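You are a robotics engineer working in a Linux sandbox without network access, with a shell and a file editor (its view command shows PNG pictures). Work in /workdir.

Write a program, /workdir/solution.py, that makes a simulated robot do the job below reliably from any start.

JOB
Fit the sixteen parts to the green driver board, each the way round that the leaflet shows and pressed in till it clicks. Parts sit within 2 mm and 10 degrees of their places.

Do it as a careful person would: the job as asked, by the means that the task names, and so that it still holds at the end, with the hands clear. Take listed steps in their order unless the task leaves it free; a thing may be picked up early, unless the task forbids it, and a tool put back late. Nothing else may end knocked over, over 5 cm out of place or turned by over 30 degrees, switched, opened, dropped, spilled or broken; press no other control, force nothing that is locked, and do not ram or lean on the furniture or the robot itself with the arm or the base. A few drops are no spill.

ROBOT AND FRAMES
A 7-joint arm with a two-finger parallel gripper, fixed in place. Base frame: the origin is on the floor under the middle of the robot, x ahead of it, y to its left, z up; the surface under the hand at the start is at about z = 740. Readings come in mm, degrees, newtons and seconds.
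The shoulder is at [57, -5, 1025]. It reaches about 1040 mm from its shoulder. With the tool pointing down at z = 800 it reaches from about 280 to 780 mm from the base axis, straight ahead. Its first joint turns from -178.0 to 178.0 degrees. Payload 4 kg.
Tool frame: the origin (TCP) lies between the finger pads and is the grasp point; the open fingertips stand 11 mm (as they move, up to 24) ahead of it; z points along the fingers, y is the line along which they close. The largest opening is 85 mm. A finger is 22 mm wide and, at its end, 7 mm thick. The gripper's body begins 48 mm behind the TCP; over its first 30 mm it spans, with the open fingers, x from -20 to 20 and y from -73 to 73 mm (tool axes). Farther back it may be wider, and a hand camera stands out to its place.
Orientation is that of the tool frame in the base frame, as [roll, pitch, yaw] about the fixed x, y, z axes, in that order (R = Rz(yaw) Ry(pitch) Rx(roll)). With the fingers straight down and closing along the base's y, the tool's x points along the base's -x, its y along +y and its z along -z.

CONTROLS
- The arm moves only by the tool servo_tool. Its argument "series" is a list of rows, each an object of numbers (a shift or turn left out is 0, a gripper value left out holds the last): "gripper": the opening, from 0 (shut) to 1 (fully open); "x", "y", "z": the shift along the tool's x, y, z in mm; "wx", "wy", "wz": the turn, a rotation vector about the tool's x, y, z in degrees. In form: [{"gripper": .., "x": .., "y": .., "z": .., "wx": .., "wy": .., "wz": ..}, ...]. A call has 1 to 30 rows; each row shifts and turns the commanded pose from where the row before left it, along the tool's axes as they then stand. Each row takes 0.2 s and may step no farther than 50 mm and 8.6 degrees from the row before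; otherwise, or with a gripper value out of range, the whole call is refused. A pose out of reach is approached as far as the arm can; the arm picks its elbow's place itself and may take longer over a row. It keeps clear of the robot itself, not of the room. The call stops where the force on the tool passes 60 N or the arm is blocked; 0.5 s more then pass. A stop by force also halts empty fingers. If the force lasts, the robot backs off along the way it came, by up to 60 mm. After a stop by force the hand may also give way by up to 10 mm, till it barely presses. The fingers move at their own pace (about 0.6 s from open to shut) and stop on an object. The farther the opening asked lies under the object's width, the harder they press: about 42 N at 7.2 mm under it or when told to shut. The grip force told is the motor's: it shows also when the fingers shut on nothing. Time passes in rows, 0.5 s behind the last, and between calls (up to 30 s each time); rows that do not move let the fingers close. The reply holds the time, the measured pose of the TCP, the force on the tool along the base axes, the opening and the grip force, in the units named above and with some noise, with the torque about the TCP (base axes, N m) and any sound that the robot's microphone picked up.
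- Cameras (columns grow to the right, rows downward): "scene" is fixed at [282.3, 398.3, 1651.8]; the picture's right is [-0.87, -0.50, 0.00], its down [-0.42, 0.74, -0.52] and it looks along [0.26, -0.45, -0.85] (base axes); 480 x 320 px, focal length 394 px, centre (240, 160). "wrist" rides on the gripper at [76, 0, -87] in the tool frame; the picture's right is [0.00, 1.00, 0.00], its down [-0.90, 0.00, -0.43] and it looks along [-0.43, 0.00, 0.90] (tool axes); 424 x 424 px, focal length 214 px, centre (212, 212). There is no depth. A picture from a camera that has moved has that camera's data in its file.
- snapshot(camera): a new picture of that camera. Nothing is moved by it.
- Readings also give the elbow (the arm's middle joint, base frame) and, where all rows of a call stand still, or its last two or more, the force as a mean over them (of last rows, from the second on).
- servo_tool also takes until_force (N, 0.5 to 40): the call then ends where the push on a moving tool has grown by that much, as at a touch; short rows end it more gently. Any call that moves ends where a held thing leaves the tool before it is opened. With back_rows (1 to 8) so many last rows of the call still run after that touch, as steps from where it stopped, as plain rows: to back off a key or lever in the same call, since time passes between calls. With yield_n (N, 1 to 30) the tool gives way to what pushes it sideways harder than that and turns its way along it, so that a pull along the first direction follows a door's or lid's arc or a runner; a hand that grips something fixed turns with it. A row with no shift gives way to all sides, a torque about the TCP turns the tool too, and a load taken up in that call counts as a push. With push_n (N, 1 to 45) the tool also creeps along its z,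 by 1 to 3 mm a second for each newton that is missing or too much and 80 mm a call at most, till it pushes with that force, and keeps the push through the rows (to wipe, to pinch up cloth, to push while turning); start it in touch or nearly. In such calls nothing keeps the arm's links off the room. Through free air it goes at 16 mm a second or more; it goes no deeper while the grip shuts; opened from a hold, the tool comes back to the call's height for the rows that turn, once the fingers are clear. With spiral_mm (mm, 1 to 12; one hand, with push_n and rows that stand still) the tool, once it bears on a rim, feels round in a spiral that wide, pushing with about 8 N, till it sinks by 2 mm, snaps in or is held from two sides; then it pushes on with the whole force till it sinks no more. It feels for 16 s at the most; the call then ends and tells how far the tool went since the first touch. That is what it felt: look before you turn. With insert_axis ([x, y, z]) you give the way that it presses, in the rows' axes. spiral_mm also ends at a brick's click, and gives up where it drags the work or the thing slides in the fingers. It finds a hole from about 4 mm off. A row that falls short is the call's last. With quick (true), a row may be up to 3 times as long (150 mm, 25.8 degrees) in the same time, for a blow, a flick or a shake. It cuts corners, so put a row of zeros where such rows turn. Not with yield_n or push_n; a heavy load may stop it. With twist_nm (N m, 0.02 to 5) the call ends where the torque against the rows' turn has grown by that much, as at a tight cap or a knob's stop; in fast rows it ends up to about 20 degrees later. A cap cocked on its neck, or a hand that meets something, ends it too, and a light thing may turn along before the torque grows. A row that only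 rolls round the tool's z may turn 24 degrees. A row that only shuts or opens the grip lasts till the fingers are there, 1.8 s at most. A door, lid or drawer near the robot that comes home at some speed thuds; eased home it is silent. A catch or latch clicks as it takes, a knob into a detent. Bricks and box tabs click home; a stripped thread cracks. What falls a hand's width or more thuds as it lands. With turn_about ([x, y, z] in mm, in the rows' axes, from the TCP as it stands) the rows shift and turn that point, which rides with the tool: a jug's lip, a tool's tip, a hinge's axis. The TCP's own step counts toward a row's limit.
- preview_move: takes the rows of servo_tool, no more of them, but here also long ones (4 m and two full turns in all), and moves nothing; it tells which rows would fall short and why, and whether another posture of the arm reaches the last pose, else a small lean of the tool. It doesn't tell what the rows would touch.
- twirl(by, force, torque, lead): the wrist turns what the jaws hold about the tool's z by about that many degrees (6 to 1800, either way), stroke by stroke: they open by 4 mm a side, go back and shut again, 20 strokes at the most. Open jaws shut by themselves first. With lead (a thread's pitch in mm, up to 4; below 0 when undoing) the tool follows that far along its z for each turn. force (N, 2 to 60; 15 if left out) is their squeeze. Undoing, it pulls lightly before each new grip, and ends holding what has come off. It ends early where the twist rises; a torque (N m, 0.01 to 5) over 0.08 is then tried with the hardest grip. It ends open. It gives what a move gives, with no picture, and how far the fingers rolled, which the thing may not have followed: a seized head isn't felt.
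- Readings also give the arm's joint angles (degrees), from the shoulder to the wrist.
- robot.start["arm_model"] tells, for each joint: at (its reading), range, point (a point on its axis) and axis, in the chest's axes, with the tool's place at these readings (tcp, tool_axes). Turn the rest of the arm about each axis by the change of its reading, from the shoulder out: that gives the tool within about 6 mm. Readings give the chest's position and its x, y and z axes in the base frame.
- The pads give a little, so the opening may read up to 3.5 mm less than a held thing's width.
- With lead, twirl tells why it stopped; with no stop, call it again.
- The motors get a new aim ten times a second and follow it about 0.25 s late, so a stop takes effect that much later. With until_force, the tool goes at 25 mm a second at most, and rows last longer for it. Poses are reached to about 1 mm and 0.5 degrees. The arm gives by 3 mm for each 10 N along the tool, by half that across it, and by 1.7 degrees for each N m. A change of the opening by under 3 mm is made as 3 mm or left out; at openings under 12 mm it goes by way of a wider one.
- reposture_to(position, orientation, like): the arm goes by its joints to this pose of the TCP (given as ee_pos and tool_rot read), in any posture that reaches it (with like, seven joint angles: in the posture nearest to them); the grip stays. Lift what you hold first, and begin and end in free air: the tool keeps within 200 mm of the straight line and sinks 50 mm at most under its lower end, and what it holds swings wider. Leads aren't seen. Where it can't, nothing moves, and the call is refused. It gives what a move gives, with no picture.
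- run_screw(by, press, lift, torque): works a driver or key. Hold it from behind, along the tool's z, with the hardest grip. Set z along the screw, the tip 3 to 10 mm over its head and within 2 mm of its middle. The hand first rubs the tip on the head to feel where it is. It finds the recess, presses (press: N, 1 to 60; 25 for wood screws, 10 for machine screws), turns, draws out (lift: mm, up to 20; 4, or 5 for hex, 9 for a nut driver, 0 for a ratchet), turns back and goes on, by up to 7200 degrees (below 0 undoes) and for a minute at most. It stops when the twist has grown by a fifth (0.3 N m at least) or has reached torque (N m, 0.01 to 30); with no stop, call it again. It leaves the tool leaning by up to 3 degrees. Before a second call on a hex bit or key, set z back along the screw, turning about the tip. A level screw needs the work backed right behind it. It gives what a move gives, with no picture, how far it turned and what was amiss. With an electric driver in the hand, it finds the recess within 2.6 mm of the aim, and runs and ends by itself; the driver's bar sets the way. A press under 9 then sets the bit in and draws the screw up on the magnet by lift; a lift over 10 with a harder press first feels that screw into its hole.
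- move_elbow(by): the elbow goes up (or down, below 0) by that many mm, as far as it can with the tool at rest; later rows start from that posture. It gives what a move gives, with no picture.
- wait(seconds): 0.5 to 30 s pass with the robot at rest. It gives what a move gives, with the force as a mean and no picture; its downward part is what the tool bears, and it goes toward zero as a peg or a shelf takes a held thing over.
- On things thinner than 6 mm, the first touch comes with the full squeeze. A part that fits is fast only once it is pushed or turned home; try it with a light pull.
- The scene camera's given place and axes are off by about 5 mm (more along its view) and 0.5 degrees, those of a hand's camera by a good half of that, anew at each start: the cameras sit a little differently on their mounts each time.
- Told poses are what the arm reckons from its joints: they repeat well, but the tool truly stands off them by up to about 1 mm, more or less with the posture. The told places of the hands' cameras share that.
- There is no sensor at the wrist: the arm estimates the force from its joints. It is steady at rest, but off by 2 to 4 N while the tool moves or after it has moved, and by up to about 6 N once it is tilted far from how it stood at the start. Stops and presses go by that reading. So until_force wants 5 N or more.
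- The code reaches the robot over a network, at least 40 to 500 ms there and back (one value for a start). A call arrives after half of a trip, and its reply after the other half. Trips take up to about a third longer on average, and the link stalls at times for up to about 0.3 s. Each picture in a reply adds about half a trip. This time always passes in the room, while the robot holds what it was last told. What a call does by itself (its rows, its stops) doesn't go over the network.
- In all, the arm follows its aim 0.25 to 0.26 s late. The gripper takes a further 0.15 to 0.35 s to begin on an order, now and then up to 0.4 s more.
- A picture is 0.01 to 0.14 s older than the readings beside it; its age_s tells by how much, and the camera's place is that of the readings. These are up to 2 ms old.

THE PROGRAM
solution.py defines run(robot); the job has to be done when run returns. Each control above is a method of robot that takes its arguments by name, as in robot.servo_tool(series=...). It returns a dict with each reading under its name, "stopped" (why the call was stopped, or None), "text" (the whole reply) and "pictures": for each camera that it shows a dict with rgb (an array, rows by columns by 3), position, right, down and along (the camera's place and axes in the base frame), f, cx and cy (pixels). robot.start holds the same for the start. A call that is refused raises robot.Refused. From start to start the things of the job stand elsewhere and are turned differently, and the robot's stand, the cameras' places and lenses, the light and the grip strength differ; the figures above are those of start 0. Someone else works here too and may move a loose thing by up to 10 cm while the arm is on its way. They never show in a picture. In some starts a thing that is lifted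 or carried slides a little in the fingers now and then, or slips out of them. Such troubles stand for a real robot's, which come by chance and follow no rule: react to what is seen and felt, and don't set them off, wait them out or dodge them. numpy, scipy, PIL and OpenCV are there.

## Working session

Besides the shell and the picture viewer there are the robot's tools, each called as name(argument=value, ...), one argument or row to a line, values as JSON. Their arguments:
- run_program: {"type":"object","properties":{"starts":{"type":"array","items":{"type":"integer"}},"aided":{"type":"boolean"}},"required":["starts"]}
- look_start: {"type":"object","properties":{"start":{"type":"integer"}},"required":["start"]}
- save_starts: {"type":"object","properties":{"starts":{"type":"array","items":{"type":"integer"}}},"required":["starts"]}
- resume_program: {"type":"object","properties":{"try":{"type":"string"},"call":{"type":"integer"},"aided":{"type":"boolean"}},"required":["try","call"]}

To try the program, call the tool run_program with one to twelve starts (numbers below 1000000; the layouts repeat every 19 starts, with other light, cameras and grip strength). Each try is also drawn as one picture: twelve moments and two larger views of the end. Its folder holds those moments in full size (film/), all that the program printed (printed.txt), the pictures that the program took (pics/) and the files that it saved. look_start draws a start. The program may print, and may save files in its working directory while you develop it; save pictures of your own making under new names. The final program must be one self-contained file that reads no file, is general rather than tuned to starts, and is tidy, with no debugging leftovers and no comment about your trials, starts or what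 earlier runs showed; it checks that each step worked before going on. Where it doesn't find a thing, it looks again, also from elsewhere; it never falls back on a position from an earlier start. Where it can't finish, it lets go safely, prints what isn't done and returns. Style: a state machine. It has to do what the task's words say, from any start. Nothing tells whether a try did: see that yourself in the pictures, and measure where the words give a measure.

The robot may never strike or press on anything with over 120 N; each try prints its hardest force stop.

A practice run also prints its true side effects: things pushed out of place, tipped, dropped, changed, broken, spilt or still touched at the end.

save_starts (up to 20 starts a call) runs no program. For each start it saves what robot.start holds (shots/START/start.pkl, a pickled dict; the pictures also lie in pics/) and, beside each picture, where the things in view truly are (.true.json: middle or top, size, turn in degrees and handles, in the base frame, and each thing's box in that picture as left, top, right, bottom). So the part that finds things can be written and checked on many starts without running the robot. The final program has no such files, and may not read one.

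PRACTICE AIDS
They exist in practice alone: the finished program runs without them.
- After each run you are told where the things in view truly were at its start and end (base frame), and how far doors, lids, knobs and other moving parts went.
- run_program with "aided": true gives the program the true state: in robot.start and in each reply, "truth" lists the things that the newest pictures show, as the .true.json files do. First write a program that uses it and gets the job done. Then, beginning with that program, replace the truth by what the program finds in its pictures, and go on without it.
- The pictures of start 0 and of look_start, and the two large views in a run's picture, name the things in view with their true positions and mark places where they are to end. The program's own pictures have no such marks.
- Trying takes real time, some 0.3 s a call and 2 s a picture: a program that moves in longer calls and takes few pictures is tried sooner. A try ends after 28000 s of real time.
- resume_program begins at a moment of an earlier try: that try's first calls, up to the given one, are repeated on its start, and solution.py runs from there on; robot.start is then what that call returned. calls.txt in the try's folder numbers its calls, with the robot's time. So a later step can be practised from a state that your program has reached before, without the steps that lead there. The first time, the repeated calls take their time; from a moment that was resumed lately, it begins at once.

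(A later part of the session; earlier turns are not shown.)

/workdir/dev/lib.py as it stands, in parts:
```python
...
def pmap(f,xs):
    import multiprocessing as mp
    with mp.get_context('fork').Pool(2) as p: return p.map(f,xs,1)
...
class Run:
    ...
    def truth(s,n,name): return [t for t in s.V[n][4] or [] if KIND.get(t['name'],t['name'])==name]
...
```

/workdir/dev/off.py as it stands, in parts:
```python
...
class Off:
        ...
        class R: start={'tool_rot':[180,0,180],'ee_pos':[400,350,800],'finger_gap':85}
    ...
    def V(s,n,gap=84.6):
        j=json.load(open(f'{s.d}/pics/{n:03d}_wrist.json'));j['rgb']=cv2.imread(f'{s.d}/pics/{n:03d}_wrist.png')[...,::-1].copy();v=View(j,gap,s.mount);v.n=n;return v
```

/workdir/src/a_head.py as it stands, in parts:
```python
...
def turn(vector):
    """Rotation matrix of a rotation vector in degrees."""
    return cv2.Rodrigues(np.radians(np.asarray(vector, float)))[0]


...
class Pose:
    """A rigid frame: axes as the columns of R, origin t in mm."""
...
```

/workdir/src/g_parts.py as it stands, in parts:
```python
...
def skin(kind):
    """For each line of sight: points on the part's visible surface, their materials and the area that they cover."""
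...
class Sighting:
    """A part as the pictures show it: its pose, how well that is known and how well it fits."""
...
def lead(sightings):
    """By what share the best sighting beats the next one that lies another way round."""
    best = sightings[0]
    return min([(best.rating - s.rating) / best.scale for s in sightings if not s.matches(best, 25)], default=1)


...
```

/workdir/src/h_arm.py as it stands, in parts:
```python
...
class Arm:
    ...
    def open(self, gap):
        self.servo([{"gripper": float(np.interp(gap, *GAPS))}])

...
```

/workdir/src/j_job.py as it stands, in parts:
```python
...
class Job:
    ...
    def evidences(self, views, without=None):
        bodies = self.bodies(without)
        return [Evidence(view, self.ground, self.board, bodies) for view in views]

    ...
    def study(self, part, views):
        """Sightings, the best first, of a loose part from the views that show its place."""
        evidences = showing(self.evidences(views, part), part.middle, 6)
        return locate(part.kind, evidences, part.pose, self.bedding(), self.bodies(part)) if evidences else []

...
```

View /workdir/pics/u2.png

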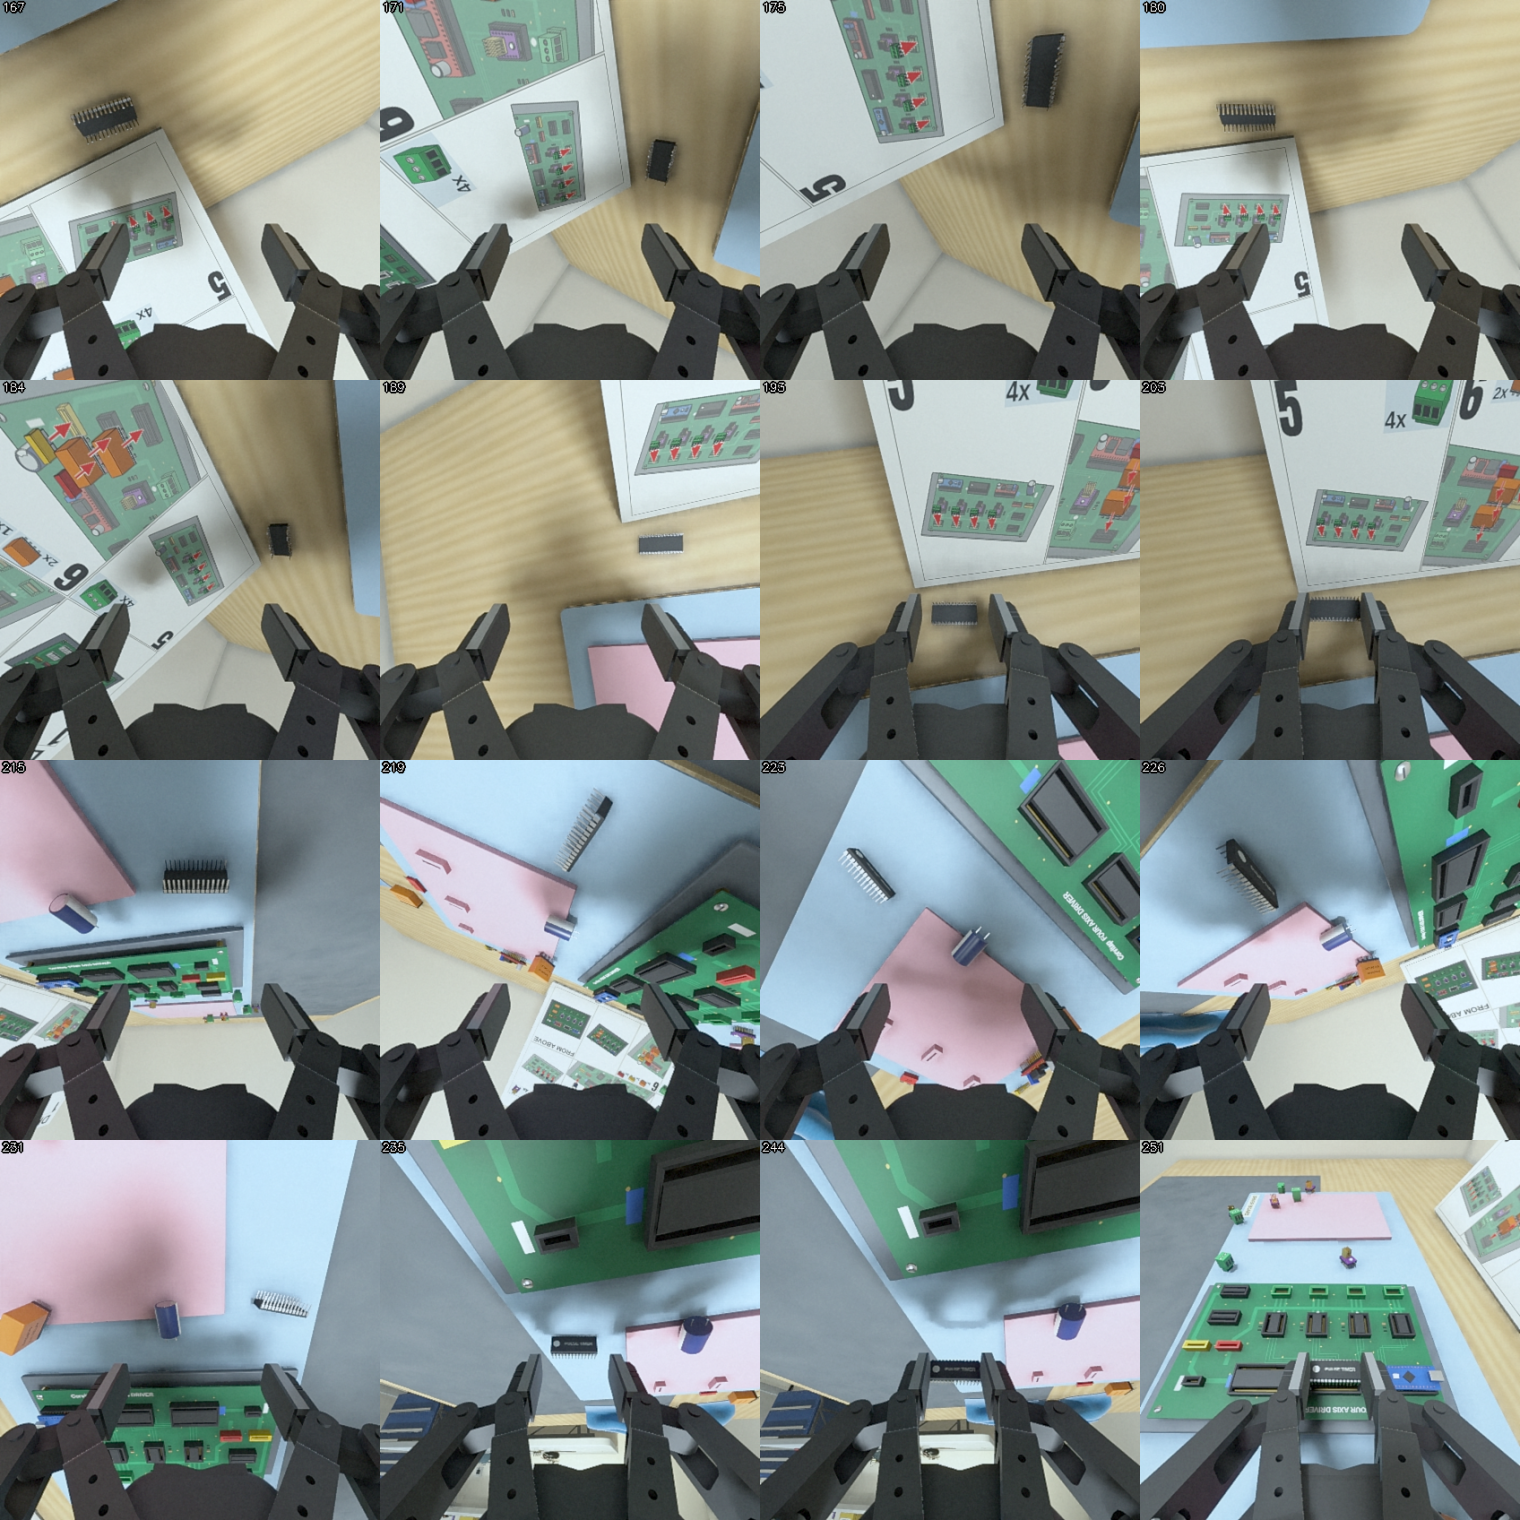

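```bash
cd /workdir; cat > dev/w2.py <<'E'
exec(open('dev/off.py').read())
o=Off('039_start117');job=o.job
pose=Pose(turn(90*X),(535,-119,757));A=skin('chip')[2].mean()
ns=[215,219,223,226,231]
for k in (2,3,4,5):
    vs=[o.V(n) for n in ns[:k]];p=Sighting('chip',pose,None,.17,job.evidences(vs),None)
    f=job.study(p,vs);pose=f[0].pose
    print(k,'lead %.3f'%lead(f))
    for s in f: print('   ',s.middle,s.pose.R[:,0],s.pose.R[:,2],'mis %.3f sup %.3f rat %.3f'%(s.misfit,s.support/A,s.rating/A))
E
python3 dev/w2.py; cat dev/trace.py; cat src/d_fit.py
```

```text
2 lead 0.027
    [ 540.57 -104.3   759.87] [-0.98  0.09  0.16] [ 0.06  0.98 -0.18] mis 0.466 sup 0.842 rat 0.563
    [ 538.83 -102.34  757.09] [ 0.96 -0.26  0.12] [ 0.29  0.86 -0.43] mis 0.610 sup 0.894 rat 0.536
    [541.07 -99.18 757.66] [ 0.98 -0.07 -0.17] [-0.04 -0.98  0.21] mis 0.651 sup 0.657 rat 0.268
3 lead 0.042
    [ 540.32 -101.44  757.15] [ 0.97 -0.25 -0.01] [0.25 0.97 0.01] mis 0.307 sup 0.676 rat 0.546
    [ 540.3  -101.43  757.2 ] [-0.97  0.25  0.01] [0.25 0.97 0.01] mis 0.333 sup 0.653 rat 0.504
    [ 540.58 -100.65  756.72] [-0.97  0.24  0.01] [ 0.21  0.9  -0.39] mis 0.686 sup 0.539 rat 0.163
4 lead 0.069
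    [ 540.32 -101.43  757.35] [-0.97  0.25  0.01] [0.25 0.97 0.01] mis 0.323 sup 0.791 rat 0.650
    [ 540.34 -101.43  757.36] [ 0.97 -0.25 -0.01] [0.25 0.97 0.01] mis 0.301 sup 0.706 rat 0.580
    [542.02 -96.06 756.62] [-0.97  0.25  0.02] [-0.25 -0.97 -0.01] mis 0.506 sup 0.370 rat 0.122
5 lead 0.077
    [ 540.29 -101.41  757.52] [-0.97  0.25  0.01] [0.25 0.97 0.01] mis 0.384 sup 0.521 rat 0.340
    [ 540.31 -101.41  757.49] [ 0.97 -0.25 -0.01] [0.25 0.97 0.01] mis 0.370 sup 0.436 rat 0.263
    [541.77 -96.   757.22] [-0.97  0.25  0.01] [-0.25 -0.97 -0.02] mis 0.542 sup 0.133 rat -0.130


# ======== development trace
import pickle, time, traceback, sys
LOG=open('x.txt','w');np.set_printoptions(precision=1,suppress=True,linewidth=200)
def say(*a): print(*a,file=LOG,flush=True)
class Spy:
    def __init__(s,r): s.r,s.start,s.Refused,s.n,s.pics=r,r.start,r.Refused,globals().get('CALL0',0),0
    def __getattr__(s,name):
        def f(**k):
            try: o=getattr(s.r,name)(**k)
            except s.Refused as e: say('    REFUSED',name,str(e)[:90]);raise
            s.n+=1
            if name=='snapshot':
                s.pics+=1;s.truth=o.get('truth')
                if o.get('heard'): say('    #%d snap heard'%s.n,o['heard'])
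                return o
            if name=='preview_move': s.text=o['text'];return o
            st=(o['stopped'] or '').replace('; the commanded pose is now the measured one','').replace('the force on the tool changed by as much as was asked','TOUCH').split('; the comm')[0]
            if (st or o.get('heard') or name=='reposture_to') and 'push_n' not in k or k.get('push_n') and any(f.name=='drag' for f in traceback.extract_stack(limit=6)): say('    #%d'%s.n,name[:5],{a:b for a,b in k.items() if a in('push_n','spiral_mm')} or '',np.array(o['ee_pos']),'F',np.array(o['force']),'gap',o['finger_gap'],st,o.get('heard') or '')
            s.last=o;return o
        return f
EV=[]
def P(p): return (p.R,p.t)
def wrap(owner,name,after):
    f=owner[name] if isinstance(owner,dict) else getattr(owner,name)
    def g(*a,**k):
        r=f(*a,**k);after(r,*a,**k);return r
    owner.__setitem__(name,g) if isinstance(owner,dict) else setattr(owner,name,g)
G=globals()
def tl(R): return '%+d'%(angle_between(R[:,2],-Z)*np.sign(R[2,0]+1e-6))
def _look(v,arm): v.n=arm.robot.n;v.force=arm.reply['force'];EV.append(('view',v.n,arm.gap,P(arm.mount),arm.robot.truth,v.told.t))
wrap(Arm,'look',_look)
def _study(r,job,part,views):
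    if r: b=r[0];say('   study',part.kind,len(views),b.middle,'tilt%d'%angle_between(b.pose.R[:,2],Z),'sup%d mis%.2f lead%.2f so%.2f'%(b.support,b.misfit,lead(r),b.stands_out()));EV.append(('study',[v.n for v in views],b.kind,P(b.pose)))
wrap(Job,'study',_study)
def _inhand(h,kind,view,hold,others,jarred):
    m=SHAPES[kind].middle
    say('   #%d hand'%view.n,h@m-hold@m,turn_of(h.R@hold.R.T),'gap',view.gap);EV.append(('hand',view.n,kind,P(view.tool@h),P(hold)))
wrap(G,'in_hand',_inhand)
def _fb(r,views,board,softs,*a,**k):
    if views: EV.append(('board',[v.n for v in views],P(r[0]),P(board),r[2]))
    say('   board',len(views),r[0].t-board.t,turn_of(r[0].R@board.R.T),'mis%.2f'%r[2])
wrap(G,'fit_board',_fb)
def _ab(r,views,board,socket,*a):
    EV.append(('local',[v.n for v in views],P(r[0]),P(board),r[1]))
    say('      local',r[0]@socket.mouth.t-board@socket.mouth.t,turn_of(r[0].R@board.R.T),'n%d mis%.2f'%(len(r[1]),np.median(r[1] or [0])))
wrap(G,'adjust_board',_ab)
def _obs(r,job):
    if not r: t=job.arm.measured();o=job.offset(t@job.hold,job.local);say('      offset',o.t,turn_of(o.R));EV.append(('offset',job.arm.robot.n,job.socket.kind,P(o),job.misses,P(job.local@Pose(job.twin,job.socket.mouth.t)),P(t)))
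wrap(Job,'observe',_obs)
def _bear(r,job,force,*a):
    arm=job.arm;tip='tip%.1f'%job.tipped.angle_to(job.local) if job.tipped is not job.local else ''
    if job.hold: o=job.offset(arm.measured()@job.hold,job.tipped);d=(o.t[:2],'depth %.1f/%.1f'%(-o.t[2],-job.offset(arm.measured()@job.gripped,job.tipped).t[2]),turn_of(o.R))
    else: d=('height %.1f'%sys._getframe(2).f_locals['height'](),)
    say('    #%d bear'%arm.robot.n,force,*d,'F',job.tipped.R.T@arm.reply['force'],'g%.1f'%arm.gap,tip,arm.reply.get('heard') or '',(arm.reply['stopped'] or '')[:40])
wrap(Job,'bear',_bear)
wrap(Plan,'first_grasp',lambda r,pl,pose,*a:say('   grasp',r and ('%.1f w%.1f s%.1f tilt%s'%(r[0],r[2],r[3],tl((pose@r[1]).R)))))
wrap(G,'rough_grasp',lambda r,part,*a:say('   rough',r and ('%.1f w%.1f tilt%s'%(r[0],r[2],tl((part.pose@r[1]).R)))))
wrap(Plan,'staging',lambda r,pl,hold,*a:say('   staging %.1f'%r[0],r[1] and (r[1].t,'down',-r[1].R[2],tl((r[1]@hold.inv()).R))))
wrap(G,'spot_parts',lambda r,*a:r and say('   spotted',[(p.kind[:6],p.middle.round().astype(int).tolist()) for p in r]))
wrap(Arm,'can_follow',lambda r,arm,poses:r or say('   cannot',arm.aim.t,tl(arm.aim.R),np.array(arm.reply['joint angles']),'->',poses[-1].t,tl(poses[-1].R),arm.robot.text[17:90]))
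_S=Sighting.__init__
def _sight(s,*a):
    _S(s,*a);who=sys._getframe(1).f_code.co_name
    if who in('pick','verify'):
        j=sys._getframe(1).f_locals['self'];EV.append((who,[v.n for v in s.views],s.kind,P(s.pose)))
        say('   #%d seen'%s.views[-1].n,*((s.middle-j.part.middle,) if who=='pick' else (j.offset(s.pose,j.board).t,turn_of(j.offset(s.pose,j.board).R))),'sup%d mis%.2f'%(s.support,s.misfit))
Sighting.__init__=_sight
def light(p): return p and (p.kind,P(p.pose),p.support,p.misfit)
def run(robot):
    spy=Spy(robot);job=Job(spy);state=job.survey;t0=time.time();STATES={}
    if G.get('PROFILE'): import cProfile;prof=cProfile.Profile(time.process_time);prof.enable()
    if 'RESTORE' in G: state=RESTORE(job)
    try:
        while state:
            if state.__name__=='choose':
                STATES[spy.n]=dict(board=P(job.board),mount=P(job.arm.mount),aim=P(job.arm.aim),loose=[light(p) for p in job.loose],fitted={SOCKETS.index(s):P(p) for s,p in job.fitted.items()},
                    tray=P(job.ground.tray),leaflet=P(job.ground.leaflet));STATES['ground']=(job.ground.open,job.ground.relief.heights.astype('i2'))
            say('#%d t%d %s'%(spy.n,job.arm.reply['t'],state.__name__.upper()),(job.socket.kind,SOCKETS.index(job.socket)) if state.__name__ in('inspect','seek') else '')
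            state=state()
            if 'HOOK' in G: state=HOOK(job,state)
            if time.time()-t0>G.get('BUDGET',3000) and state and state.__name__ in('choose','inspect','seek','survey'): say('OUT OF TIME');state=job.leave
            pickle.dump((EV,STATES),open('ev.pkl','wb'))
    except Exception: say(traceback.format_exc());print(traceback.format_exc()[-600:])
    if G.get('PROFILE'): prof.disable();prof.dump_stats('prof.out')
    import resource;print('MB',resource.getrusage(0).ru_maxrss//1024,end=' ')
    print('fitted',len(job.fitted),'calls',spy.n,'pics',spy.pics,'real %d cpu %d sim %d'%(time.time()-t0,time.process_time(),job.arm.reply['t']),'fails',{SOCKETS.index(k[1]):v for k,v in job.tries.items() if isinstance(k,tuple) and k[0]=='failures' and v})
wrap(G,'dragging',lambda r,part,board,*a:say('   dragging',board.inv()@part.middle,r and ('%.1f gap%d tilt%s'%(r[0],r[2],tl(r[1].R)),board.R.T@r[3])))
_open=Arm.open
def _o(arm,gap):
    _open(arm,gap)
    if sys._getframe(1).f_code.co_name=='grip': say('      grip ask%.1f gap%.1f f%.1f'%(gap,arm.gap,arm.reply['grasp_force']))
Arm.open=_o
_grip=Arm.grip
def _g(arm,width):
    L=sys._getframe(1).f_locals;t=arm.measured();ob=L['obstacles']
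    say('      at grip: planned gap %.1f now %.1f sunk %.1f/%.1f'%(L['gap'],ob.exact.clearance(t@hand_points(round(arm.gap,1),0)[0]),L['sunk'],L['self'].bedding().clearance(L['seen'].pose@L['part'].shape.tips)))
    _grip(arm,width)
Arm.grip=_g
# --------------------------------------------------------------------------- pictures and pose fitting

CAMERA_IN_TOOL = Pose(np.array([[0, 1, 0], [-0.9026, 0, -0.4305], [-0.4305, 0, 0.9026]]).T, (76, 0, -87))
PALETTE = np.array(list(COLOURS.values()), "f4")


def pad_tip(gap):
    """How far the fingertips stand ahead of the TCP at this opening."""
    return 24.0 - 57.2 + math.sqrt(57.2 ** 2 - (gap / 2 - 5.5) ** 2)


def pad_shape(gap):
    """The two finger pads in the tool frame, as they show in pictures."""
    g, x, z = gap / 2, (-10.95, 9.55), (pad_tip(gap) - 36.4, pad_tip(gap) - 0.4)
    return Shape(pair(lambda s: [Solid("black", x, (s * g, s * (g + 2.25)), z), Solid("grey", x, (s * (g + 2.25), s * (g + 7.8)), z)]))


def link_shape(gap):
    """The links behind the pads and the palm, as far as the wrist camera can see them."""
    g, tip = gap / 2, pad_tip(gap)
    return Shape([Solid("black", 20, 40, (-70, -46)),
                  *pair(lambda s: [Solid("black", 8, (s * (g + 7.6), s * (g + 15)), (tip - 45, tip - 7)),
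                                   Solid("black", 20, (s * (g + 2), s * (g + 30)), (tip - 55, tip - 36)),
                                   Solid("black", 20, (s * g / 2, s * 75), (-70, tip - 46))])])


@functools.lru_cache(64)
def finger_depths(gap, mount, f, size):
    """The depth of the gripper in each pixel of a wrist picture."""
    lens = Lens(CAMERA_IN_TOOL @ mount, f, size)
    return np.minimum(*(shape(gap).draw(lens, Pose(), (0, 0, *size))[1] for shape in (pad_shape, link_shape)))


class Lens:
    """A pinhole camera."""

    def __init__(self, camera, f, size):
        self.camera, self.f, self.size, self.centre = camera, f, size, np.array(size) / 2

    def project(self, points):
        q = (points - self.camera.t) @ self.camera.R
        return q[..., :2] / np.maximum(q[..., 2:], 1e-3) * self.f + self.centre, q[..., 2]

    def rays(self, uv):
        """Directions, of depth 1, through these pixel positions."""
        xy = (np.asarray(uv, float) - self.centre) / self.f
        return xy @ self.camera.R[:, :2].T + self.camera.R[:, 2]

    def on_level(self, uv, z):
        rays = self.rays(uv)
        return self.camera.t + rays * (z - self.camera.t[2]) / rays[..., 2:]


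class View(Lens):
    """A wrist picture; mount is the camera's true pose in its told frame."""

    def __init__(self, picture, gap, mount=Pose()):
        u, _, vt = np.linalg.svd(np.c_[picture["right"], picture["down"], picture["along"]])
        self.told, self.rgb = Pose(u @ vt, picture["position"]), np.asarray(picture["rgb"])
        super().__init__(self.told, picture["f"], self.rgb.shape[1::-1])
        self.centre = np.array([picture["cx"], picture["cy"]])
        self.tool, self.gap = self.told @ CAMERA_IN_TOOL.inv(), gap
        self.remount(mount)

    def remount(self, mount):
        self.mount, self.camera = mount, self.told @ mount
        self.fingers = finger_depths(round(self.gap), mount, self.f, self.size)

    def nearest(self, bodies, window, fingers=True):
        """The depth, in a window, of the nearest of the fingers and these shapes at their poses."""
        depth = self.fingers[window[1]:window[3], window[0]:window[2]] + (0 if fingers else np.inf)
        for shape, pose in bodies:
            if shape.may_cover(self, pose, window):
                depth = np.minimum(depth, shape.draw(self, pose, window)[1])
        return depth


def blur(image, sigma):
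    return cv2.GaussianBlur(image, (0, 0), sigma, borderType=cv2.BORDER_REPLICATE).reshape(image.shape)


def grow(mask, pixels):
    disc = cv2.getStructuringElement(cv2.MORPH_ELLIPSE, (2 * pixels + 1,) * 2)
    return cv2.dilate(mask.astype("u1"), disc) > 0


class Patch:
    """A shape drawn over its part of a picture, with the colours of faces and backdrop fitted to the picture."""

    LENS_BLUR, FINE = 0.45, 2

    def __init__(self, view, shape, pose, window, others=(), soft=0.7, stiffness=1.0, fingers=True):
        left, top, right, bottom = self.window = window
        self.view, self.shape, self.pose = view, shape, pose
        self.sigma = math.hypot(soft, self.LENS_BLUR)
        crop = np.s_[top:bottom, left:right]
        raw = view.rgb[crop].astype("f4")
        self.seen = blur(raw, soft)
        reach = int(round(1 + 1.5 * soft))

        label, depth = shape.draw(view, pose, window, self.FINE)
        self.faces = np.unique(label[label >= 0])
        self.shares = self.spread(label)
        self.cover = self.shares.sum(2)
        depth = depth.reshape(bottom - top, self.FINE, right - left, self.FINE).min((1, 3))
        body = np.isfinite(depth)
        self.depth = np.where(body, depth, cv2.erode(depth, np.ones((2 * reach + 3,) * 2, "u1")))

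        other = view.nearest(others, window, fingers)
        hidden = grow(other < np.where(body, depth - 0.5, self.depth + 12), reach - 1)
        self.used = grow(body, reach) & ~hidden & np.isfinite(self.depth)
        self.shown = float(self.cover[~hidden].sum())
        if self.shown < 12:
            return

        outside = (~grow(body, reach - 1) & ~hidden).astype("f4")[..., None]
        sums = np.dstack([raw * outside, outside])
        sums = blur(sums, 1.3 * soft + 0.3) + 0.01 * blur(sums, 3 * soft + 1) + 1e-5 * sums.mean((0, 1))
        self.backdrop = sums[..., :3] / (sums[..., 3:] + 1e-12)

        shares = self.shares[self.used]
        target = (self.seen - (1 - self.cover[..., None]) * self.backdrop)[self.used]
        nominal = PALETTE[shape.material[self.faces]]
        nominal = nominal * (0.85 + 0.15 * (shape.normals[self.faces] @ pose.R[2]))[:, None].astype("f4")
        guess = shares @ nominal
        nominal *= np.clip((guess * target).sum() / ((guess * guess).sum() + 1e-6), 0.6, 2)
        self.solver = np.linalg.inv(shares.T @ shares + stiffness * np.eye(len(nominal), dtype="f4"))
        self.colours = self.solver @ (shares.T @ target + stiffness * nominal)
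        self.error = target - shares @ self.colours
        self.weight = 1 / (1 + (self.error ** 2).sum(1) / 30 ** 2)
        self.misfit = -float(np.log(self.weight).mean())

    def spread(self, label):
        """The share that each visible face has in each pixel, blurred like the picture."""
        rows, columns = np.nonzero(label >= 0)
        height, width, count = label.shape[0] // self.FINE, label.shape[1] // self.FINE, max(len(self.faces), 1)
        face = np.minimum(np.searchsorted(self.faces, label[rows, columns]), count - 1)
        index = (rows // self.FINE * width + columns // self.FINE) * count + face
        shares = np.bincount(index, minlength=height * width * count).astype("f4") / self.FINE ** 2
        return blur(shares.reshape(height, width, count), self.sigma)

    def slopes(self):
        """How the drawn pixels change with a twist of the pose: an array of pixels x colours x 6."""
        painted = self.shares @ self.colours
        rows, columns = np.nonzero(self.used)
        gradient = []
        for dx, dy in ((1, 0), (0, 1)):
            of_paint, of_cover = (cv2.Sobel(a, cv2.CV_32F, dx, dy, ksize=1, scale=0.5)[rows, columns] for a in (painted, self.cover))
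            gradient.append(of_paint - of_cover[:, None] * self.backdrop[rows, columns])
        view, depth = self.view, self.depth[rows, columns][:, None]
        uv = np.c_[columns + self.window[0], rows + self.window[1]] + 0.5
        xy = (uv - view.centre) / view.f
        arm = view.camera.t + view.rays(uv) * depth - self.pose.t
        self.centre = self.pose.t + arm.mean(0)
        slopes = 0
        for axis in (0, 1):
            shift = (view.camera.R[:, axis] - xy[:, axis:axis + 1] * view.camera.R[:, 2]) * view.f / depth
            slopes = slopes - gradient[axis][:, :, None] * np.hstack([shift, np.cross(arm, shift)])[:, None, :]
        return slopes

    def equations(self, wary=False):
        """Normal equations of the twist, scaled so that their inverse is roughly a covariance.

        Wary ones do not trust what the picture tells about distance and lean, which shading falsifies.
        """
        slopes, shares = self.slopes().reshape(-1, 18), self.shares[self.used]
        slopes = slopes - shares @ (self.solver @ (shares.T @ slopes))
        weighted = (slopes * (self.weight / 30 ** 2)[:, None]).reshape(-1, 6)
        matrix, vector = weighted.T @ slopes.reshape(-1, 6), weighted.T @ self.error.ravel()
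        if wary:
            sight = Pose(swing(Z, self.centre - self.view.camera.t), self.centre)
            damping = np.eye(6) + matrix @ np.linalg.inv(information(sight, self.pose.t, (0.12, 0.12, 3), (5, 5, 0.6)))
            matrix, vector = np.linalg.solve(damping, matrix), np.linalg.solve(damping, vector)
        return matrix, vector


def patch_of(view, shape, pose, others=(), soft=0.7, **options):
    """The patch of a shape in a view; None if too little of it shows."""
    window = shape.window(view, pose, int(4 + 3 * soft))
    if window is None:
        return None
    patch = Patch(view, shape, pose, window, others, soft, **options)
    return patch if patch.shown >= 12 else None


def lever(origin, point):
    """Turns a twist about origin into the same twist about point."""
    matrix = np.eye(6)
    matrix[:3, 3:] = -skew(point - origin)
    return matrix


def information(frame, origin, shifts, angles):
    """The information matrix, for twists about origin, of these deviations along and about the axes of frame."""
    chain = np.kron(np.eye(2), frame.R.T) @ lever(origin, frame.t)
    return chain.T @ np.diag(1 / np.r_[shifts, np.radians(angles)] ** 2) @ chain


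def twist_to(pose, goal):
    return np.r_[goal.t - pose.t, np.radians(turn_of(goal.R @ pose.R.T))]
```

```bash
cd /workdir; cat dev/lib.py; cat > dev/w3.py <<'E'
import glob,re,collections,numpy as np
L=collections.defaultdict(list)
for f in sorted(glob.glob('runs/03[1-8]*/x.txt')):
    last=None;kind=None
    for l in open(f):
        m=re.match(r'#\d+ t\d+ INSPECT \(\'([a-z ]+)\'',l)
        if m: kind=m[1]
        m=re.match(r'   study ([a-z ]+) (\d) \[.*tilt(\d+) sup(-?\d+) mis([\d.]+) lead([-\d.]+)',l)
        if m and m[1]==kind: last=(float(m[6]),int(m[2]),int(m[3]),f[5:-6])
        if 'CARRY' in l and last: L[kind].append(last);last=None
for k,v in L.items():
    v.sort();print(k,len(v),[(a,b,c) for a,b,c,d in v[:12]])
E
python3 dev/w3.py; grep -n "def viewpoint" -A32 src/h_arm.py src/i_grasp.py
```

```text
import glob,os,pickle,json,sys,time
os.environ.setdefault('OPENBLAS_NUM_THREADS','1')
for _f in sorted(glob.glob('/workdir/src/*.py')): exec(compile(open(_f).read(),_f,'exec'))
def overlay(view,shape,pose,half=36,scale=4,col=(255,255,0),rot=False):
    uv,_=view.project(pose@shape.middle);l,t=(uv-half).astype(int)
    pad=cv2.copyMakeBorder(view.rgb,200,200,200,200,0);l=int(np.clip(l,-190,540));t=int(np.clip(t,-190,540))
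    im=cv2.resize((255*(pad[t+200:t+200+2*half,l+200:l+200+2*half]/255.)**.8).astype('u1'),None,fx=scale,fy=scale,interpolation=cv2.INTER_CUBIC)
    class V:pass
    v=Lens(view.camera,view.f*scale,(1,1));v.centre=(view.centre-(l,t))*scale
    lab,_=shape.draw(v,pose,(0,0,im.shape[1],im.shape[0]))
    rnd=np.array([s.form=='round' for s in shape.solids]+[False])[lab//FACES]&(lab%FACES>1);lab=np.where(rnd,lab//FACES*FACES+2,lab)
    pins=np.array([bool(s.pins) for s in shape.solids]+[False])[lab//FACES];lab=np.where(pins,lab//FACES*FACES,lab)
    e=(lab!=np.roll(lab,1,0))|(lab!=np.roll(lab,1,1));im[e]=(im[e]*.5+np.array(col)*.5).astype('u1')
    return im[::-1,::-1] if rot else im
def sheet(ims,n,name,size=None):
    if size: ims=[cv2.resize(i,(size,size),interpolation=cv2.INTER_AREA) if i.shape[:2]!=(size,size) else i for i in ims]
    ims=list(ims)+[ims[0]*0]*(-len(ims)%n)
    cv2.imwrite(f'/workdir/pics/{name}.png',np.vstack([np.hstack(ims[i:i+n]) for i in range(0,len(ims),n)])[...,::-1])
def text(im,s,y=12):
    im=np.ascontiguousarray(im);cv2.putText(im,s,(2,y),0,.42,(0,0,0),3);cv2.putText(im,s,(2,y),0,.42,(255,255,255),1);return im
np.set_printoptions(precision=2,suppress=True,linewidth=170)
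def load(d):
    D=pickle.load(open(d+'/log.pkl','rb'))
    for l in D['log']:
        if l['pic']['rgb'].ndim<3: l['pic']['rgb']=cv2.imdecode(l['pic']['rgb'],1)
    return D
def mosaic(views,z,x0=380,x1=1000,y0=-560,y1=700,s=1.2):
    yy,xx=np.meshgrid(np.arange(y1,y0,-1/s),np.arange(x1,x0,-1/s));W=np.dstack([xx,yy,xx*0+z]);best=xx*0;out=np.zeros((*xx.shape,3),'u1')
    for v in views:
        uv,d=v.project(W);u,w=(uv-.5).astype('f4').transpose(2,0,1)
        ok=cv2.remap((~grow(np.isfinite(v.fingers),6)).astype('u1'),u,w,0)>0;sc=ok/np.linalg.norm(W-v.camera.t,axis=-1)
        m=sc>best;out[m]=cv2.remap(v.rgb,u,w,cv2.INTER_CUBIC)[m];best=np.maximum(best,sc)
    return out
DATA={int(d.split('start')[1]):d for d in glob.glob('/workdir/runs/00[789]_start*')}
KIND={'controller module':'controller','pulse timer chip':'chip','power module':'power module','capacitor':'capacitor','motor driver':'driver','terminal plug':'plug','relay':'relay','red fuse':'red fuse','yellow fuse':'yellow fuse'}
def pmap(f,xs):
    import multiprocessing as mp
    with mp.get_context('fork').Pool(2) as p: return p.map(f,xs,1)
def pk(p): return (p.R,p.t)
def outline(view,bodies,scale=2,im=None,col=(255,255,0)):
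    if im is None: im=cv2.resize((255*(view.rgb/255.)**.8).astype('u1'),None,fx=scale,fy=scale,interpolation=cv2.INTER_CUBIC)
    v=Lens(view.camera,view.f*scale,im.shape[1::-1]);v.centre=view.centre*scale
    for sh,p in bodies:
        w=sh.window(v,p,2)
        if w is None: continue
        m=(sh.draw(v,p,w)[0]>=0).astype('u1');e=m>cv2.erode(m,np.ones((3,3),'u1'));c=im[w[1]:w[3],w[0]:w[2]];c[e]=(c[e]*.4+np.array(col)*.6).astype('u1')
    return im
def calib(s,_c={}):
    if not _c:_c.update(pickle.load(open('/workdir/dev/cal2.pkl','rb')))
    return [Pose(*p) for p in _c[s]]
def world(s):
    D=load(DATA[s]);b,m=calib(s);vs=[View(l['pic'],l['gap'],m) for l in D['log'] if l['tag']=='survey'];T=find_tray(vs);G=Ground(vs,T,find_leaflet(vs,T))
    socks=[(k.shape,b@k.mouth) for k in SOCKETS];rel=G.relief.with_bodies([(BOARD_SHAPE,b)]+socks);close={}
    for l in D['log']:
        if isinstance(l['tag'],tuple): close.setdefault(l['tag'],[]).append(View(l['pic'],l['gap'],m))
    return D,b,vs,G,socks,rel,close
def instances(kind):
    M={}
    for o in pickle.load(open('/workdir/dev/inst.pkl','rb')):
        if o['k']==kind:
            m=M.setdefault(o['s'],calib(o['s'])[1]);yield o,[View({**p,'rgb':cv2.imdecode(p['rgb'],1)},g,m) for p,g in o['views']],Pose(*o['pose'])
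class Run:
    "a traced run: views by call number, estimates, truth"
    def __init__(s,d):
        s.d='/workdir/runs/'+d;s.EV,s.S=pickle.load(open(s.d+'/ev.pkl','rb'));s.V={e[1]:e for e in s.EV if e[0]=='view'};s.mounts={}
        s.F=dict(zip([int(l.split()[0]) for l in open(s.d+'/calls.txt') if l.strip().endswith('snapshot')],sorted(glob.glob(s.d+'/pics/*_wrist.png'),key=lambda f:int(f.split('/')[-1].split('_')[0]))[1:]))
        C=sorted(s.F);F={};off=0;keys=sorted(s.V)
        for i,n in enumerate(keys):
            off=min(range(off,off+4),key=lambda o:sum(k-o not in s.F or k-o+1 in s.F for k in keys[i:i+6])+3*(n-o not in s.F));F[n]=s.F.get(n-off)
        if len(s.V[keys[0]])>5:
            fs=sorted(glob.glob(s.d+'/pics/*_wrist.json'),key=lambda f:int(f.split('/')[-1].split('_')[0]));K=collections.defaultdict(list)
            for f in fs: K[tuple(json.load(open(f))['position'])].append(f)
            F={n:min(K[tuple(s.V[n][5])] or ['/0_x.json'],key=lambda f:abs(int(f.split('/')[-1].split('_')[0])-n*1.03))[:-4]+'png' for n in keys}
        s.F=F
    def view(s,n):
        j=json.load(open(s.F[n][:-3]+'json'));j=j.get('camera',j);j['rgb']=cv2.imread(s.F[n])[...,::-1].copy()
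        e=s.V[n];m=s.mounts.setdefault(e[3][1].tobytes(),Pose(*e[3]));v=View(j,e[2],m);v.n=n;return v
    def get(s,tag,n): return [e for e in s.EV if e[0]==tag and (e[1]==n or isinstance(e[1],list) and e[1][-1]==n)]
    def truth(s,n,name): return [t for t in s.V[n][4] or [] if KIND.get(t['name'],t['name'])==name]
    def state(s,n): return s.S[max(k for k in s.S if k!='ground' and k<=n)]
    def ground(s,n):
        st=s.state(n);g=Ground.__new__(Ground);g.tray,g.leaflet=Pose(*st['tray']),Pose(*st['leaflet']);g.open=s.S['ground'][0];g.relief=Relief(s.S['ground'][1].astype('f4'));return g,Pose(*st['board']),st
def oddsim(e,mat):
    o=e.odds(e.levels[MATERIALS.index(mat)]);return np.dstack([np.clip(-o*110,0,255),np.clip(o*110,0,255),0*o]).astype('u1')
controller 42 [(0.29, 3, 0), (0.31, 3, 0), (0.35, 3, 1), (0.38, 5, 1), (0.38, 6, 3), (0.39, 4, 90), (0.4, 4, 6), (0.4, 6, 0), (0.4, 6, 0), (0.41, 3, 1), (0.42, 3, 1), (0.43, 3, 22)]
chip 37 [(0.09, 6, 2), (0.1, 3, 0), (0.1, 6, 1), (0.13, 3, 0), (0.14, 3, 0), (0.14, 3, 12), (0.15, 3, 1), (0.15, 3, 1), (0.15, 3, 2), (0.15, 3, 16), (0.15, 4, 85), (0.16, 4, 89)]
capacitor 53 [(0.0, 6, 89), (0.01, 6, 89), (0.01, 6, 89), (0.02, 6, 89), (0.02, 6, 90), (0.02, 6, 90), (0.03, 6, 89), (0.03, 6, 89), (0.03, 6, 90), (0.03, 6, 90), (0.03, 6, 91), (0.04, 6, 89)]
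power module 40 [(0.25, 4, 98), (0.3, 3, 99), (0.34, 3, 100), (0.35, 3, 90), (0.35, 3, 101), (0.46, 3, 0), (0.46, 3, 0), (0.47, 3, 0), (0.48, 3, 0), (0.48, 3, 0), (0.48, 3, 1), (0.49, 3, 0)]
driver 141 [(0.27, 3, 93), (0.33, 3, 93), (0.34, 4, 93), (0.36, 3, 94), (0.37, 3, 93), (0.37, 5, 93), (0.38, 3, 93), (0.39, 3, 93), (0.41, 3, 94), (0.43, 3, 93), (0.44, 3, 93), (0.45, 3, 93)]
plug 142 [(0.09, 4, 1), (0.09, 6, 1), (0.11, 3, 0), (0.11, 3, 1), (0.11, 4, 1), (0.12, 3, 0), (0.12, 3, 1), (0.12, 3, 1), (0.12, 6, 0), (0.13, 3, 0), (0.13, 3, 0), (0.13, 3, 0)]
yellow fuse 44 [(0.09, 6, 88), (0.19, 6, 83), (0.19, 6, 87), (0.2, 4, 88), (0.21, 6, 87), (0.21, 6, 89), (0.22, 6, 88), (0.22, 6, 89), (0.22, 6, 89), (0.23, 6, 87), (0.23, 6, 87), (0.23, 6, 88)]
red fuse 45 [(0.08, 6, 90), (0.18, 6, 87), (0.23, 3, 87), (0.23, 6, 87), (0.24, 5, 88), (0.25, 5, 85), (0.25, 6, 87), (0.26, 3, 86), (0.26, 6, 86), (0.26, 6, 87), (0.27, 3, 86), (0.27, 6, 87)]
relay 80 [(0.27, 6, 66), (0.31, 3, 0), (0.32, 6, 89), (0.33, 3, 0), (0.34, 3, 0), (0.34, 3, 0), (0.34, 3, 1), (0.34, 4, 0), (0.35, 6, 90), (0.36, 3, 90), (0.38, 3, 0), (0.4, 6, 90)]
src/i_grasp.py:270:def viewpoint(place, obstacles, start, earlier, distance):
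src/i_grasp.py-271-    """A tool pose from which the camera sees a place from a new side, at least this far off and not far from start."""
src/i_grasp.py-272-    leans = [0 * Z] + [leaning(angle, bearing_of(place)) for angle in (15, 30, 42)]
src/i_grasp.py-273-    turns = np.array([pointing_down(yaw, lean) for lean in leans for yaw in np.arange(0, 360, 30) + RANDOM.uniform(0, 30)] + [start.R])
src/i_grasp.py-274-    lines = np.array([CAMERA_IN_TOOL.R @ unit(np.array([u, v, 1])) for u in (0, -0.45, 0.45) for v in (-0.15, -0.4, -0.62)])
src/i_grasp.py-275-    axes, rays = np.repeat(turns, len(lines), 0), (turns @ lines.T).transpose(0, 2, 1).reshape(-1, 3)
src/i_grasp.py-276-    axes, rays = axes[rays[:, 2] < -0.62], rays[rays[:, 2] < -0.62]
src/i_grasp.py-277-    points = np.vstack(hand_points(OPEN, 0, True))
src/i_grasp.py-278-    lowest = ((points - CAMERA_IN_TOOL.t) @ axes[:, 2].T).min(0)
src/i_grasp.py-279-    lengths = np.maximum((max(BOARD_TOP + 22, place[2] + 25) - lowest - place[2]) / -rays[:, 2], distance)
src/i_grasp.py-280-    axes, rays, lengths = np.tile(axes, (2, 1, 1)), np.tile(rays, (2, 1)), np.r_[lengths, lengths + 25]
src/i_grasp.py-281-    origins = place - rays * lengths[:, None] - axes @ CAMERA_IN_TOOL.t
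src/i_grasp.py-282-    costs = lengths / 50 + 0.4 * awkwardness(axes, origins + 15 * Z) + np.linalg.norm(origins - start.t, axis=1) / 400
src/i_grasp.py-283-    costs += np.arccos(np.clip((np.einsum("nij,ij->n", axes, start.R) - 1) / 2, -1, 1)) / 3
src/i_grasp.py-284-    costs += 4 * (obstacles.exact.clearance(place - rays[:, None] * np.arange(20, 110, 3)[:, None]) < 6)
src/i_grasp.py-285-    for view in earlier:
src/i_grasp.py-286-        costs += 3 * np.exp(-(np.degrees(np.arccos(np.clip(rays @ unit(place - view.camera.t), -1, 1))) / 40) ** 2)
src/i_grasp.py-287-    for best in np.argsort(costs)[:np.isfinite(costs).sum()]:
src/i_grasp.py-288-        pose = Pose(axes[best], origins[best])
src/i_grasp.py-289-        if obstacles.coarse.clearance(pose @ np.vstack(hand_points(OPEN, 0))) > 12:
src/i_grasp.py-290-            return pose
src/i_grasp.py-291-    return None
```

```bash
cd /workdir; cat src/b_shape.py | sed -n 1,129p; cat > dev/w4.py <<'E'
exec(open('dev/lib.py').read())
def job(d):
    try: r=Run(d)
    except Exception as e: return []
    out=[]
    for i,e in enumerate(r.EV):
        if e[0] in('hand','pick','study') and e[2] in('chip','plug','capacitor'):
            ns=[e[1]] if e[0]=='hand' else e[1]
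            if e[0]=='study' and i+1<len(r.EV):
                nx=[x for x in r.EV[i+1:i+12] if x[0] in('study','pick') and x[2]==e[2]]
                if not nx or nx[0][0]!='pick': continue
            try: out.append(dict(run=d,tag=e[0],kind=e[2],pose=e[3],ns=ns,files=[r.F[n] for n in ns],gaps=[r.V[n][2] for n in ns],mount=r.V[ns[0]][3],truth=r.V[ns[-1]][4] and r.truth(ns[-1],e[2])))
            except Exception as x: print(d,x)
    return out
R=[os.path.basename(d) for d in sorted(glob.glob('runs/03[1-8]*')) if os.path.exists(d+'/ev.pkl') and os.path.exists(d+'/pics')]
O=sum(pmap(job,R),[]);print(len(R),collections.Counter((o['kind'],o['tag']) for o in O));pickle.dump(O,open('dev/flip.pkl','wb'))
E
python3 dev/w4.py
```

```text
# --------------------------------------------------------------------------- shapes

COLOURS = {
    "black": (39, 36, 34), "grey": (80, 76, 73), "metal": (145, 134, 124), "white": (190, 181, 170),
    "gold": (118, 84, 34), "yellow": (187, 142, 34), "orange": (170, 87, 32), "red": (162, 47, 40),
    "maroon": (105, 33, 28), "purple": (72, 39, 76), "navy": (49, 50, 77), "blue": (47, 66, 116), "green": (56, 107, 58),
}
MATERIALS = list(COLOURS)
FACES = 12
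NORMALS = np.array([-X, X, -Y, Y, -Z, Z])
SECTORS = np.radians((np.arange(FACES - 2) + 0.5) * 360 / (FACES - 2) - 180)
ROUND_NORMALS = np.vstack([-Z, Z, np.c_[np.cos(SECTORS), np.sin(SECTORS), 0 * SECTORS]])


class Solid:
    """A box, an upright cylinder ("round"), a box turned by 45 degrees ("diamond") or a row of pins."""

    def __init__(self, material, x, y, z, form="box", pins=None):
        spans = [(-s, s) if np.isscalar(s) else s for s in (x, y, z)]
        self.lo, self.hi = np.sort(np.array(spans, float)).T
        self.material, self.form, self.pins = material, form, pins

    def shifted(self, shift):
        return Solid(self.material, *zip(self.lo + shift, self.hi + shift), self.form, self.pins)

    def tips(self):
        """The corners, or for a round solid points on its two rims."""
        if self.form == "box":
            return corners(self.lo, self.hi)
        bearings = np.radians(np.arange(0, 360, 22.5 if self.form == "round" else 90))
        ring = np.array([(math.cos(b), math.sin(b), z) for b in bearings for z in (-1, 1)])
        return (self.lo + self.hi + ring * (self.hi - self.lo)) / 2

    def hit(self, origin, rays, inverse):
        """Ray lengths to this solid (inf for a miss) and the faces that the rays meet."""
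        middle, half = (self.lo + self.hi) / 2, (self.hi - self.lo) / 2
        o = (origin - middle).astype("f4")
        half = half.astype("f4")
        if self.form == "diamond":
            eighth = turn(45 * Z).astype("f4")
            o, half = eighth @ o, half * np.float32([0.7071, 0.7071, 1])
            inverse = 1 / (np.tensordot(eighth, rays, 1) + 1e-9)
        base = inverse * -o[:, None, None]
        spread = np.abs(inverse) * half[:, None, None]
        near, far = base - spread, base + spread
        if self.form == "round":
            a = rays[0] ** 2 + rays[1] ** 2 + 1e-9
            b = (o[0] * rays[0] + o[1] * rays[1]) / a
            root = b * b - (o[0] ** 2 + o[1] ** 2 - half[0] ** 2) / a
            chord = np.sqrt(np.maximum(root, 0))
            length = np.maximum(-b - chord, near[2])
            inside = (root > 0) & (length < np.minimum(chord - b, far[2]))
            bearing = np.arctan2(o[1] + length * rays[1], o[0] + length * rays[0])
            sector = np.minimum((bearing / np.pi + 1) / 2 * (FACES - 2), FACES - 3).astype("i2")
            face = np.where(length == near[2], rays[2] < 0, 2 + sector)
        else:
            length = np.maximum(np.maximum(near[0], near[1]), near[2])
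            leave = np.minimum(np.minimum(far[0], far[1]), far[2])
            inside = length < leave
            face = np.where(length == near[2], 4 + int(o[2] > 0), np.where(length == near[1], 2 + int(o[1] > 0), int(o[0] > 0)))
            if self.pins:
                count, width = self.pins
                axis = int(half[1] > half[0])
                pitch = (2 * half[axis] - width) / (count - 1)
                a, b = ((o[axis] + half[axis] + t * rays[axis]) / pitch for t in (length, leave))
                inside &= np.floor(np.maximum(a, b)) > np.minimum(a, b) - width / pitch
        return np.where(inside & (length > 0), length, np.inf), face


class Shape:
    """A rigid set of solids that can be drawn as a camera sees it."""

    def __init__(self, solids):
        self.solids = solids
        self.corners = corners([s.lo for s in solids], [s.hi for s in solids])
        self.lo, self.hi = self.corners.min((0, 1)), self.corners.max((0, 1))
        self.middle = (self.lo + self.hi) / 2
        self.radius = np.linalg.norm(self.hi - self.lo) / 2
        self.material = np.repeat([MATERIALS.index(s.material) for s in solids], FACES)
        self.normals = np.vstack([ROUND_NORMALS if s.form == "round" else np.tile(NORMALS, (2, 1)) for s in solids])

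    def hull(self):
        return spatial.ConvexHull(np.vstack([s.tips() for s in self.solids]))

    def tips(self):
        return self.hull.points[self.hull.vertices]

    def window(self, view, pose, margin):
        """The pixel window (left, top, right, bottom) round the shape, or None if it is out of sight."""
        uv, depth = view.project(pose @ self.corners.reshape(-1, 3))
        if depth.min() < 20:
            return None
        lo = np.maximum(np.floor(uv.min(0) - margin), 0).astype(int)
        hi = np.minimum(np.ceil(uv.max(0) + margin), view.size).astype(int)
        return (*lo, *hi) if (hi - lo).min() > 2 * margin else None

    def may_cover(self, view, pose, window):
        uv, depth = view.project(pose @ corners(self.lo, self.hi))
        return depth.max() > 10 and (uv.min(0) < window[2:]).all() and (uv.max(0) > window[:2]).all()

    def draw(self, view, pose, window, fine=1):
        """Face numbers (-1 for none) and depths in a window, with fine x fine rays to a pixel."""
        left, top, right, bottom = window
        row, column = np.ogrid[:(bottom - top) * fine, :(right - left) * fine]
        u = left + (column + (row % fine + 0.5) / fine) / fine
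        v = top + (row + 1 - (column % fine + 0.5) / fine) / fine
        camera = pose.inv() @ view.camera
        x, y = ((u - view.centre[0]) / view.f).astype("f4"), ((v - view.centre[1]) / view.f).astype("f4")
        axes = camera.R.astype("f4")[:, :, None, None]
        rays = axes[:, 0] * x + axes[:, 1] * y + axes[:, 2]
        inverse = 1 / (rays + np.float32(1e-9))
        label, depth = np.full(x.shape, -1, "i4"), np.full(x.shape, np.inf, "f4")
        uv, ahead = view.project(pose @ self.corners)
        uv[ahead.min(1) < 10, :2] = (left, top), (right, bottom)
        uv = np.clip(uv, -1e5, 1e5)
        first = np.maximum((uv.min(1) - (left, top)) * fine - 1, 0).astype(int)
        last = np.minimum((uv.max(1) - (left, top)) * fine + 2, x.shape[::-1]).astype(int)
        for number, (solid, a, b) in enumerate(zip(self.solids, first, last)):
            if b[0] > a[0] and b[1] > a[1]:
                part = np.s_[..., a[1]:b[1], a[0]:b[0]]
                length, face = solid.hit(camera.t, rays[part], inverse[part])
                nearer = length < depth[part]
                np.copyto(depth[part], length, where=nearer)
                np.copyto(label[part], face + number * FACES, where=nearer)
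        return label, depth


48 Counter({('plug', 'hand'): 489, ('capacitor', 'hand'): 336, ('chip', 'hand'): 228, ('plug', 'study'): 179, ('plug', 'pick'): 179, ('chip', 'study'): 106, ('chip', 'pick'): 106, ('capacitor', 'study'): 86, ('capacitor', 'pick'): 86})
```

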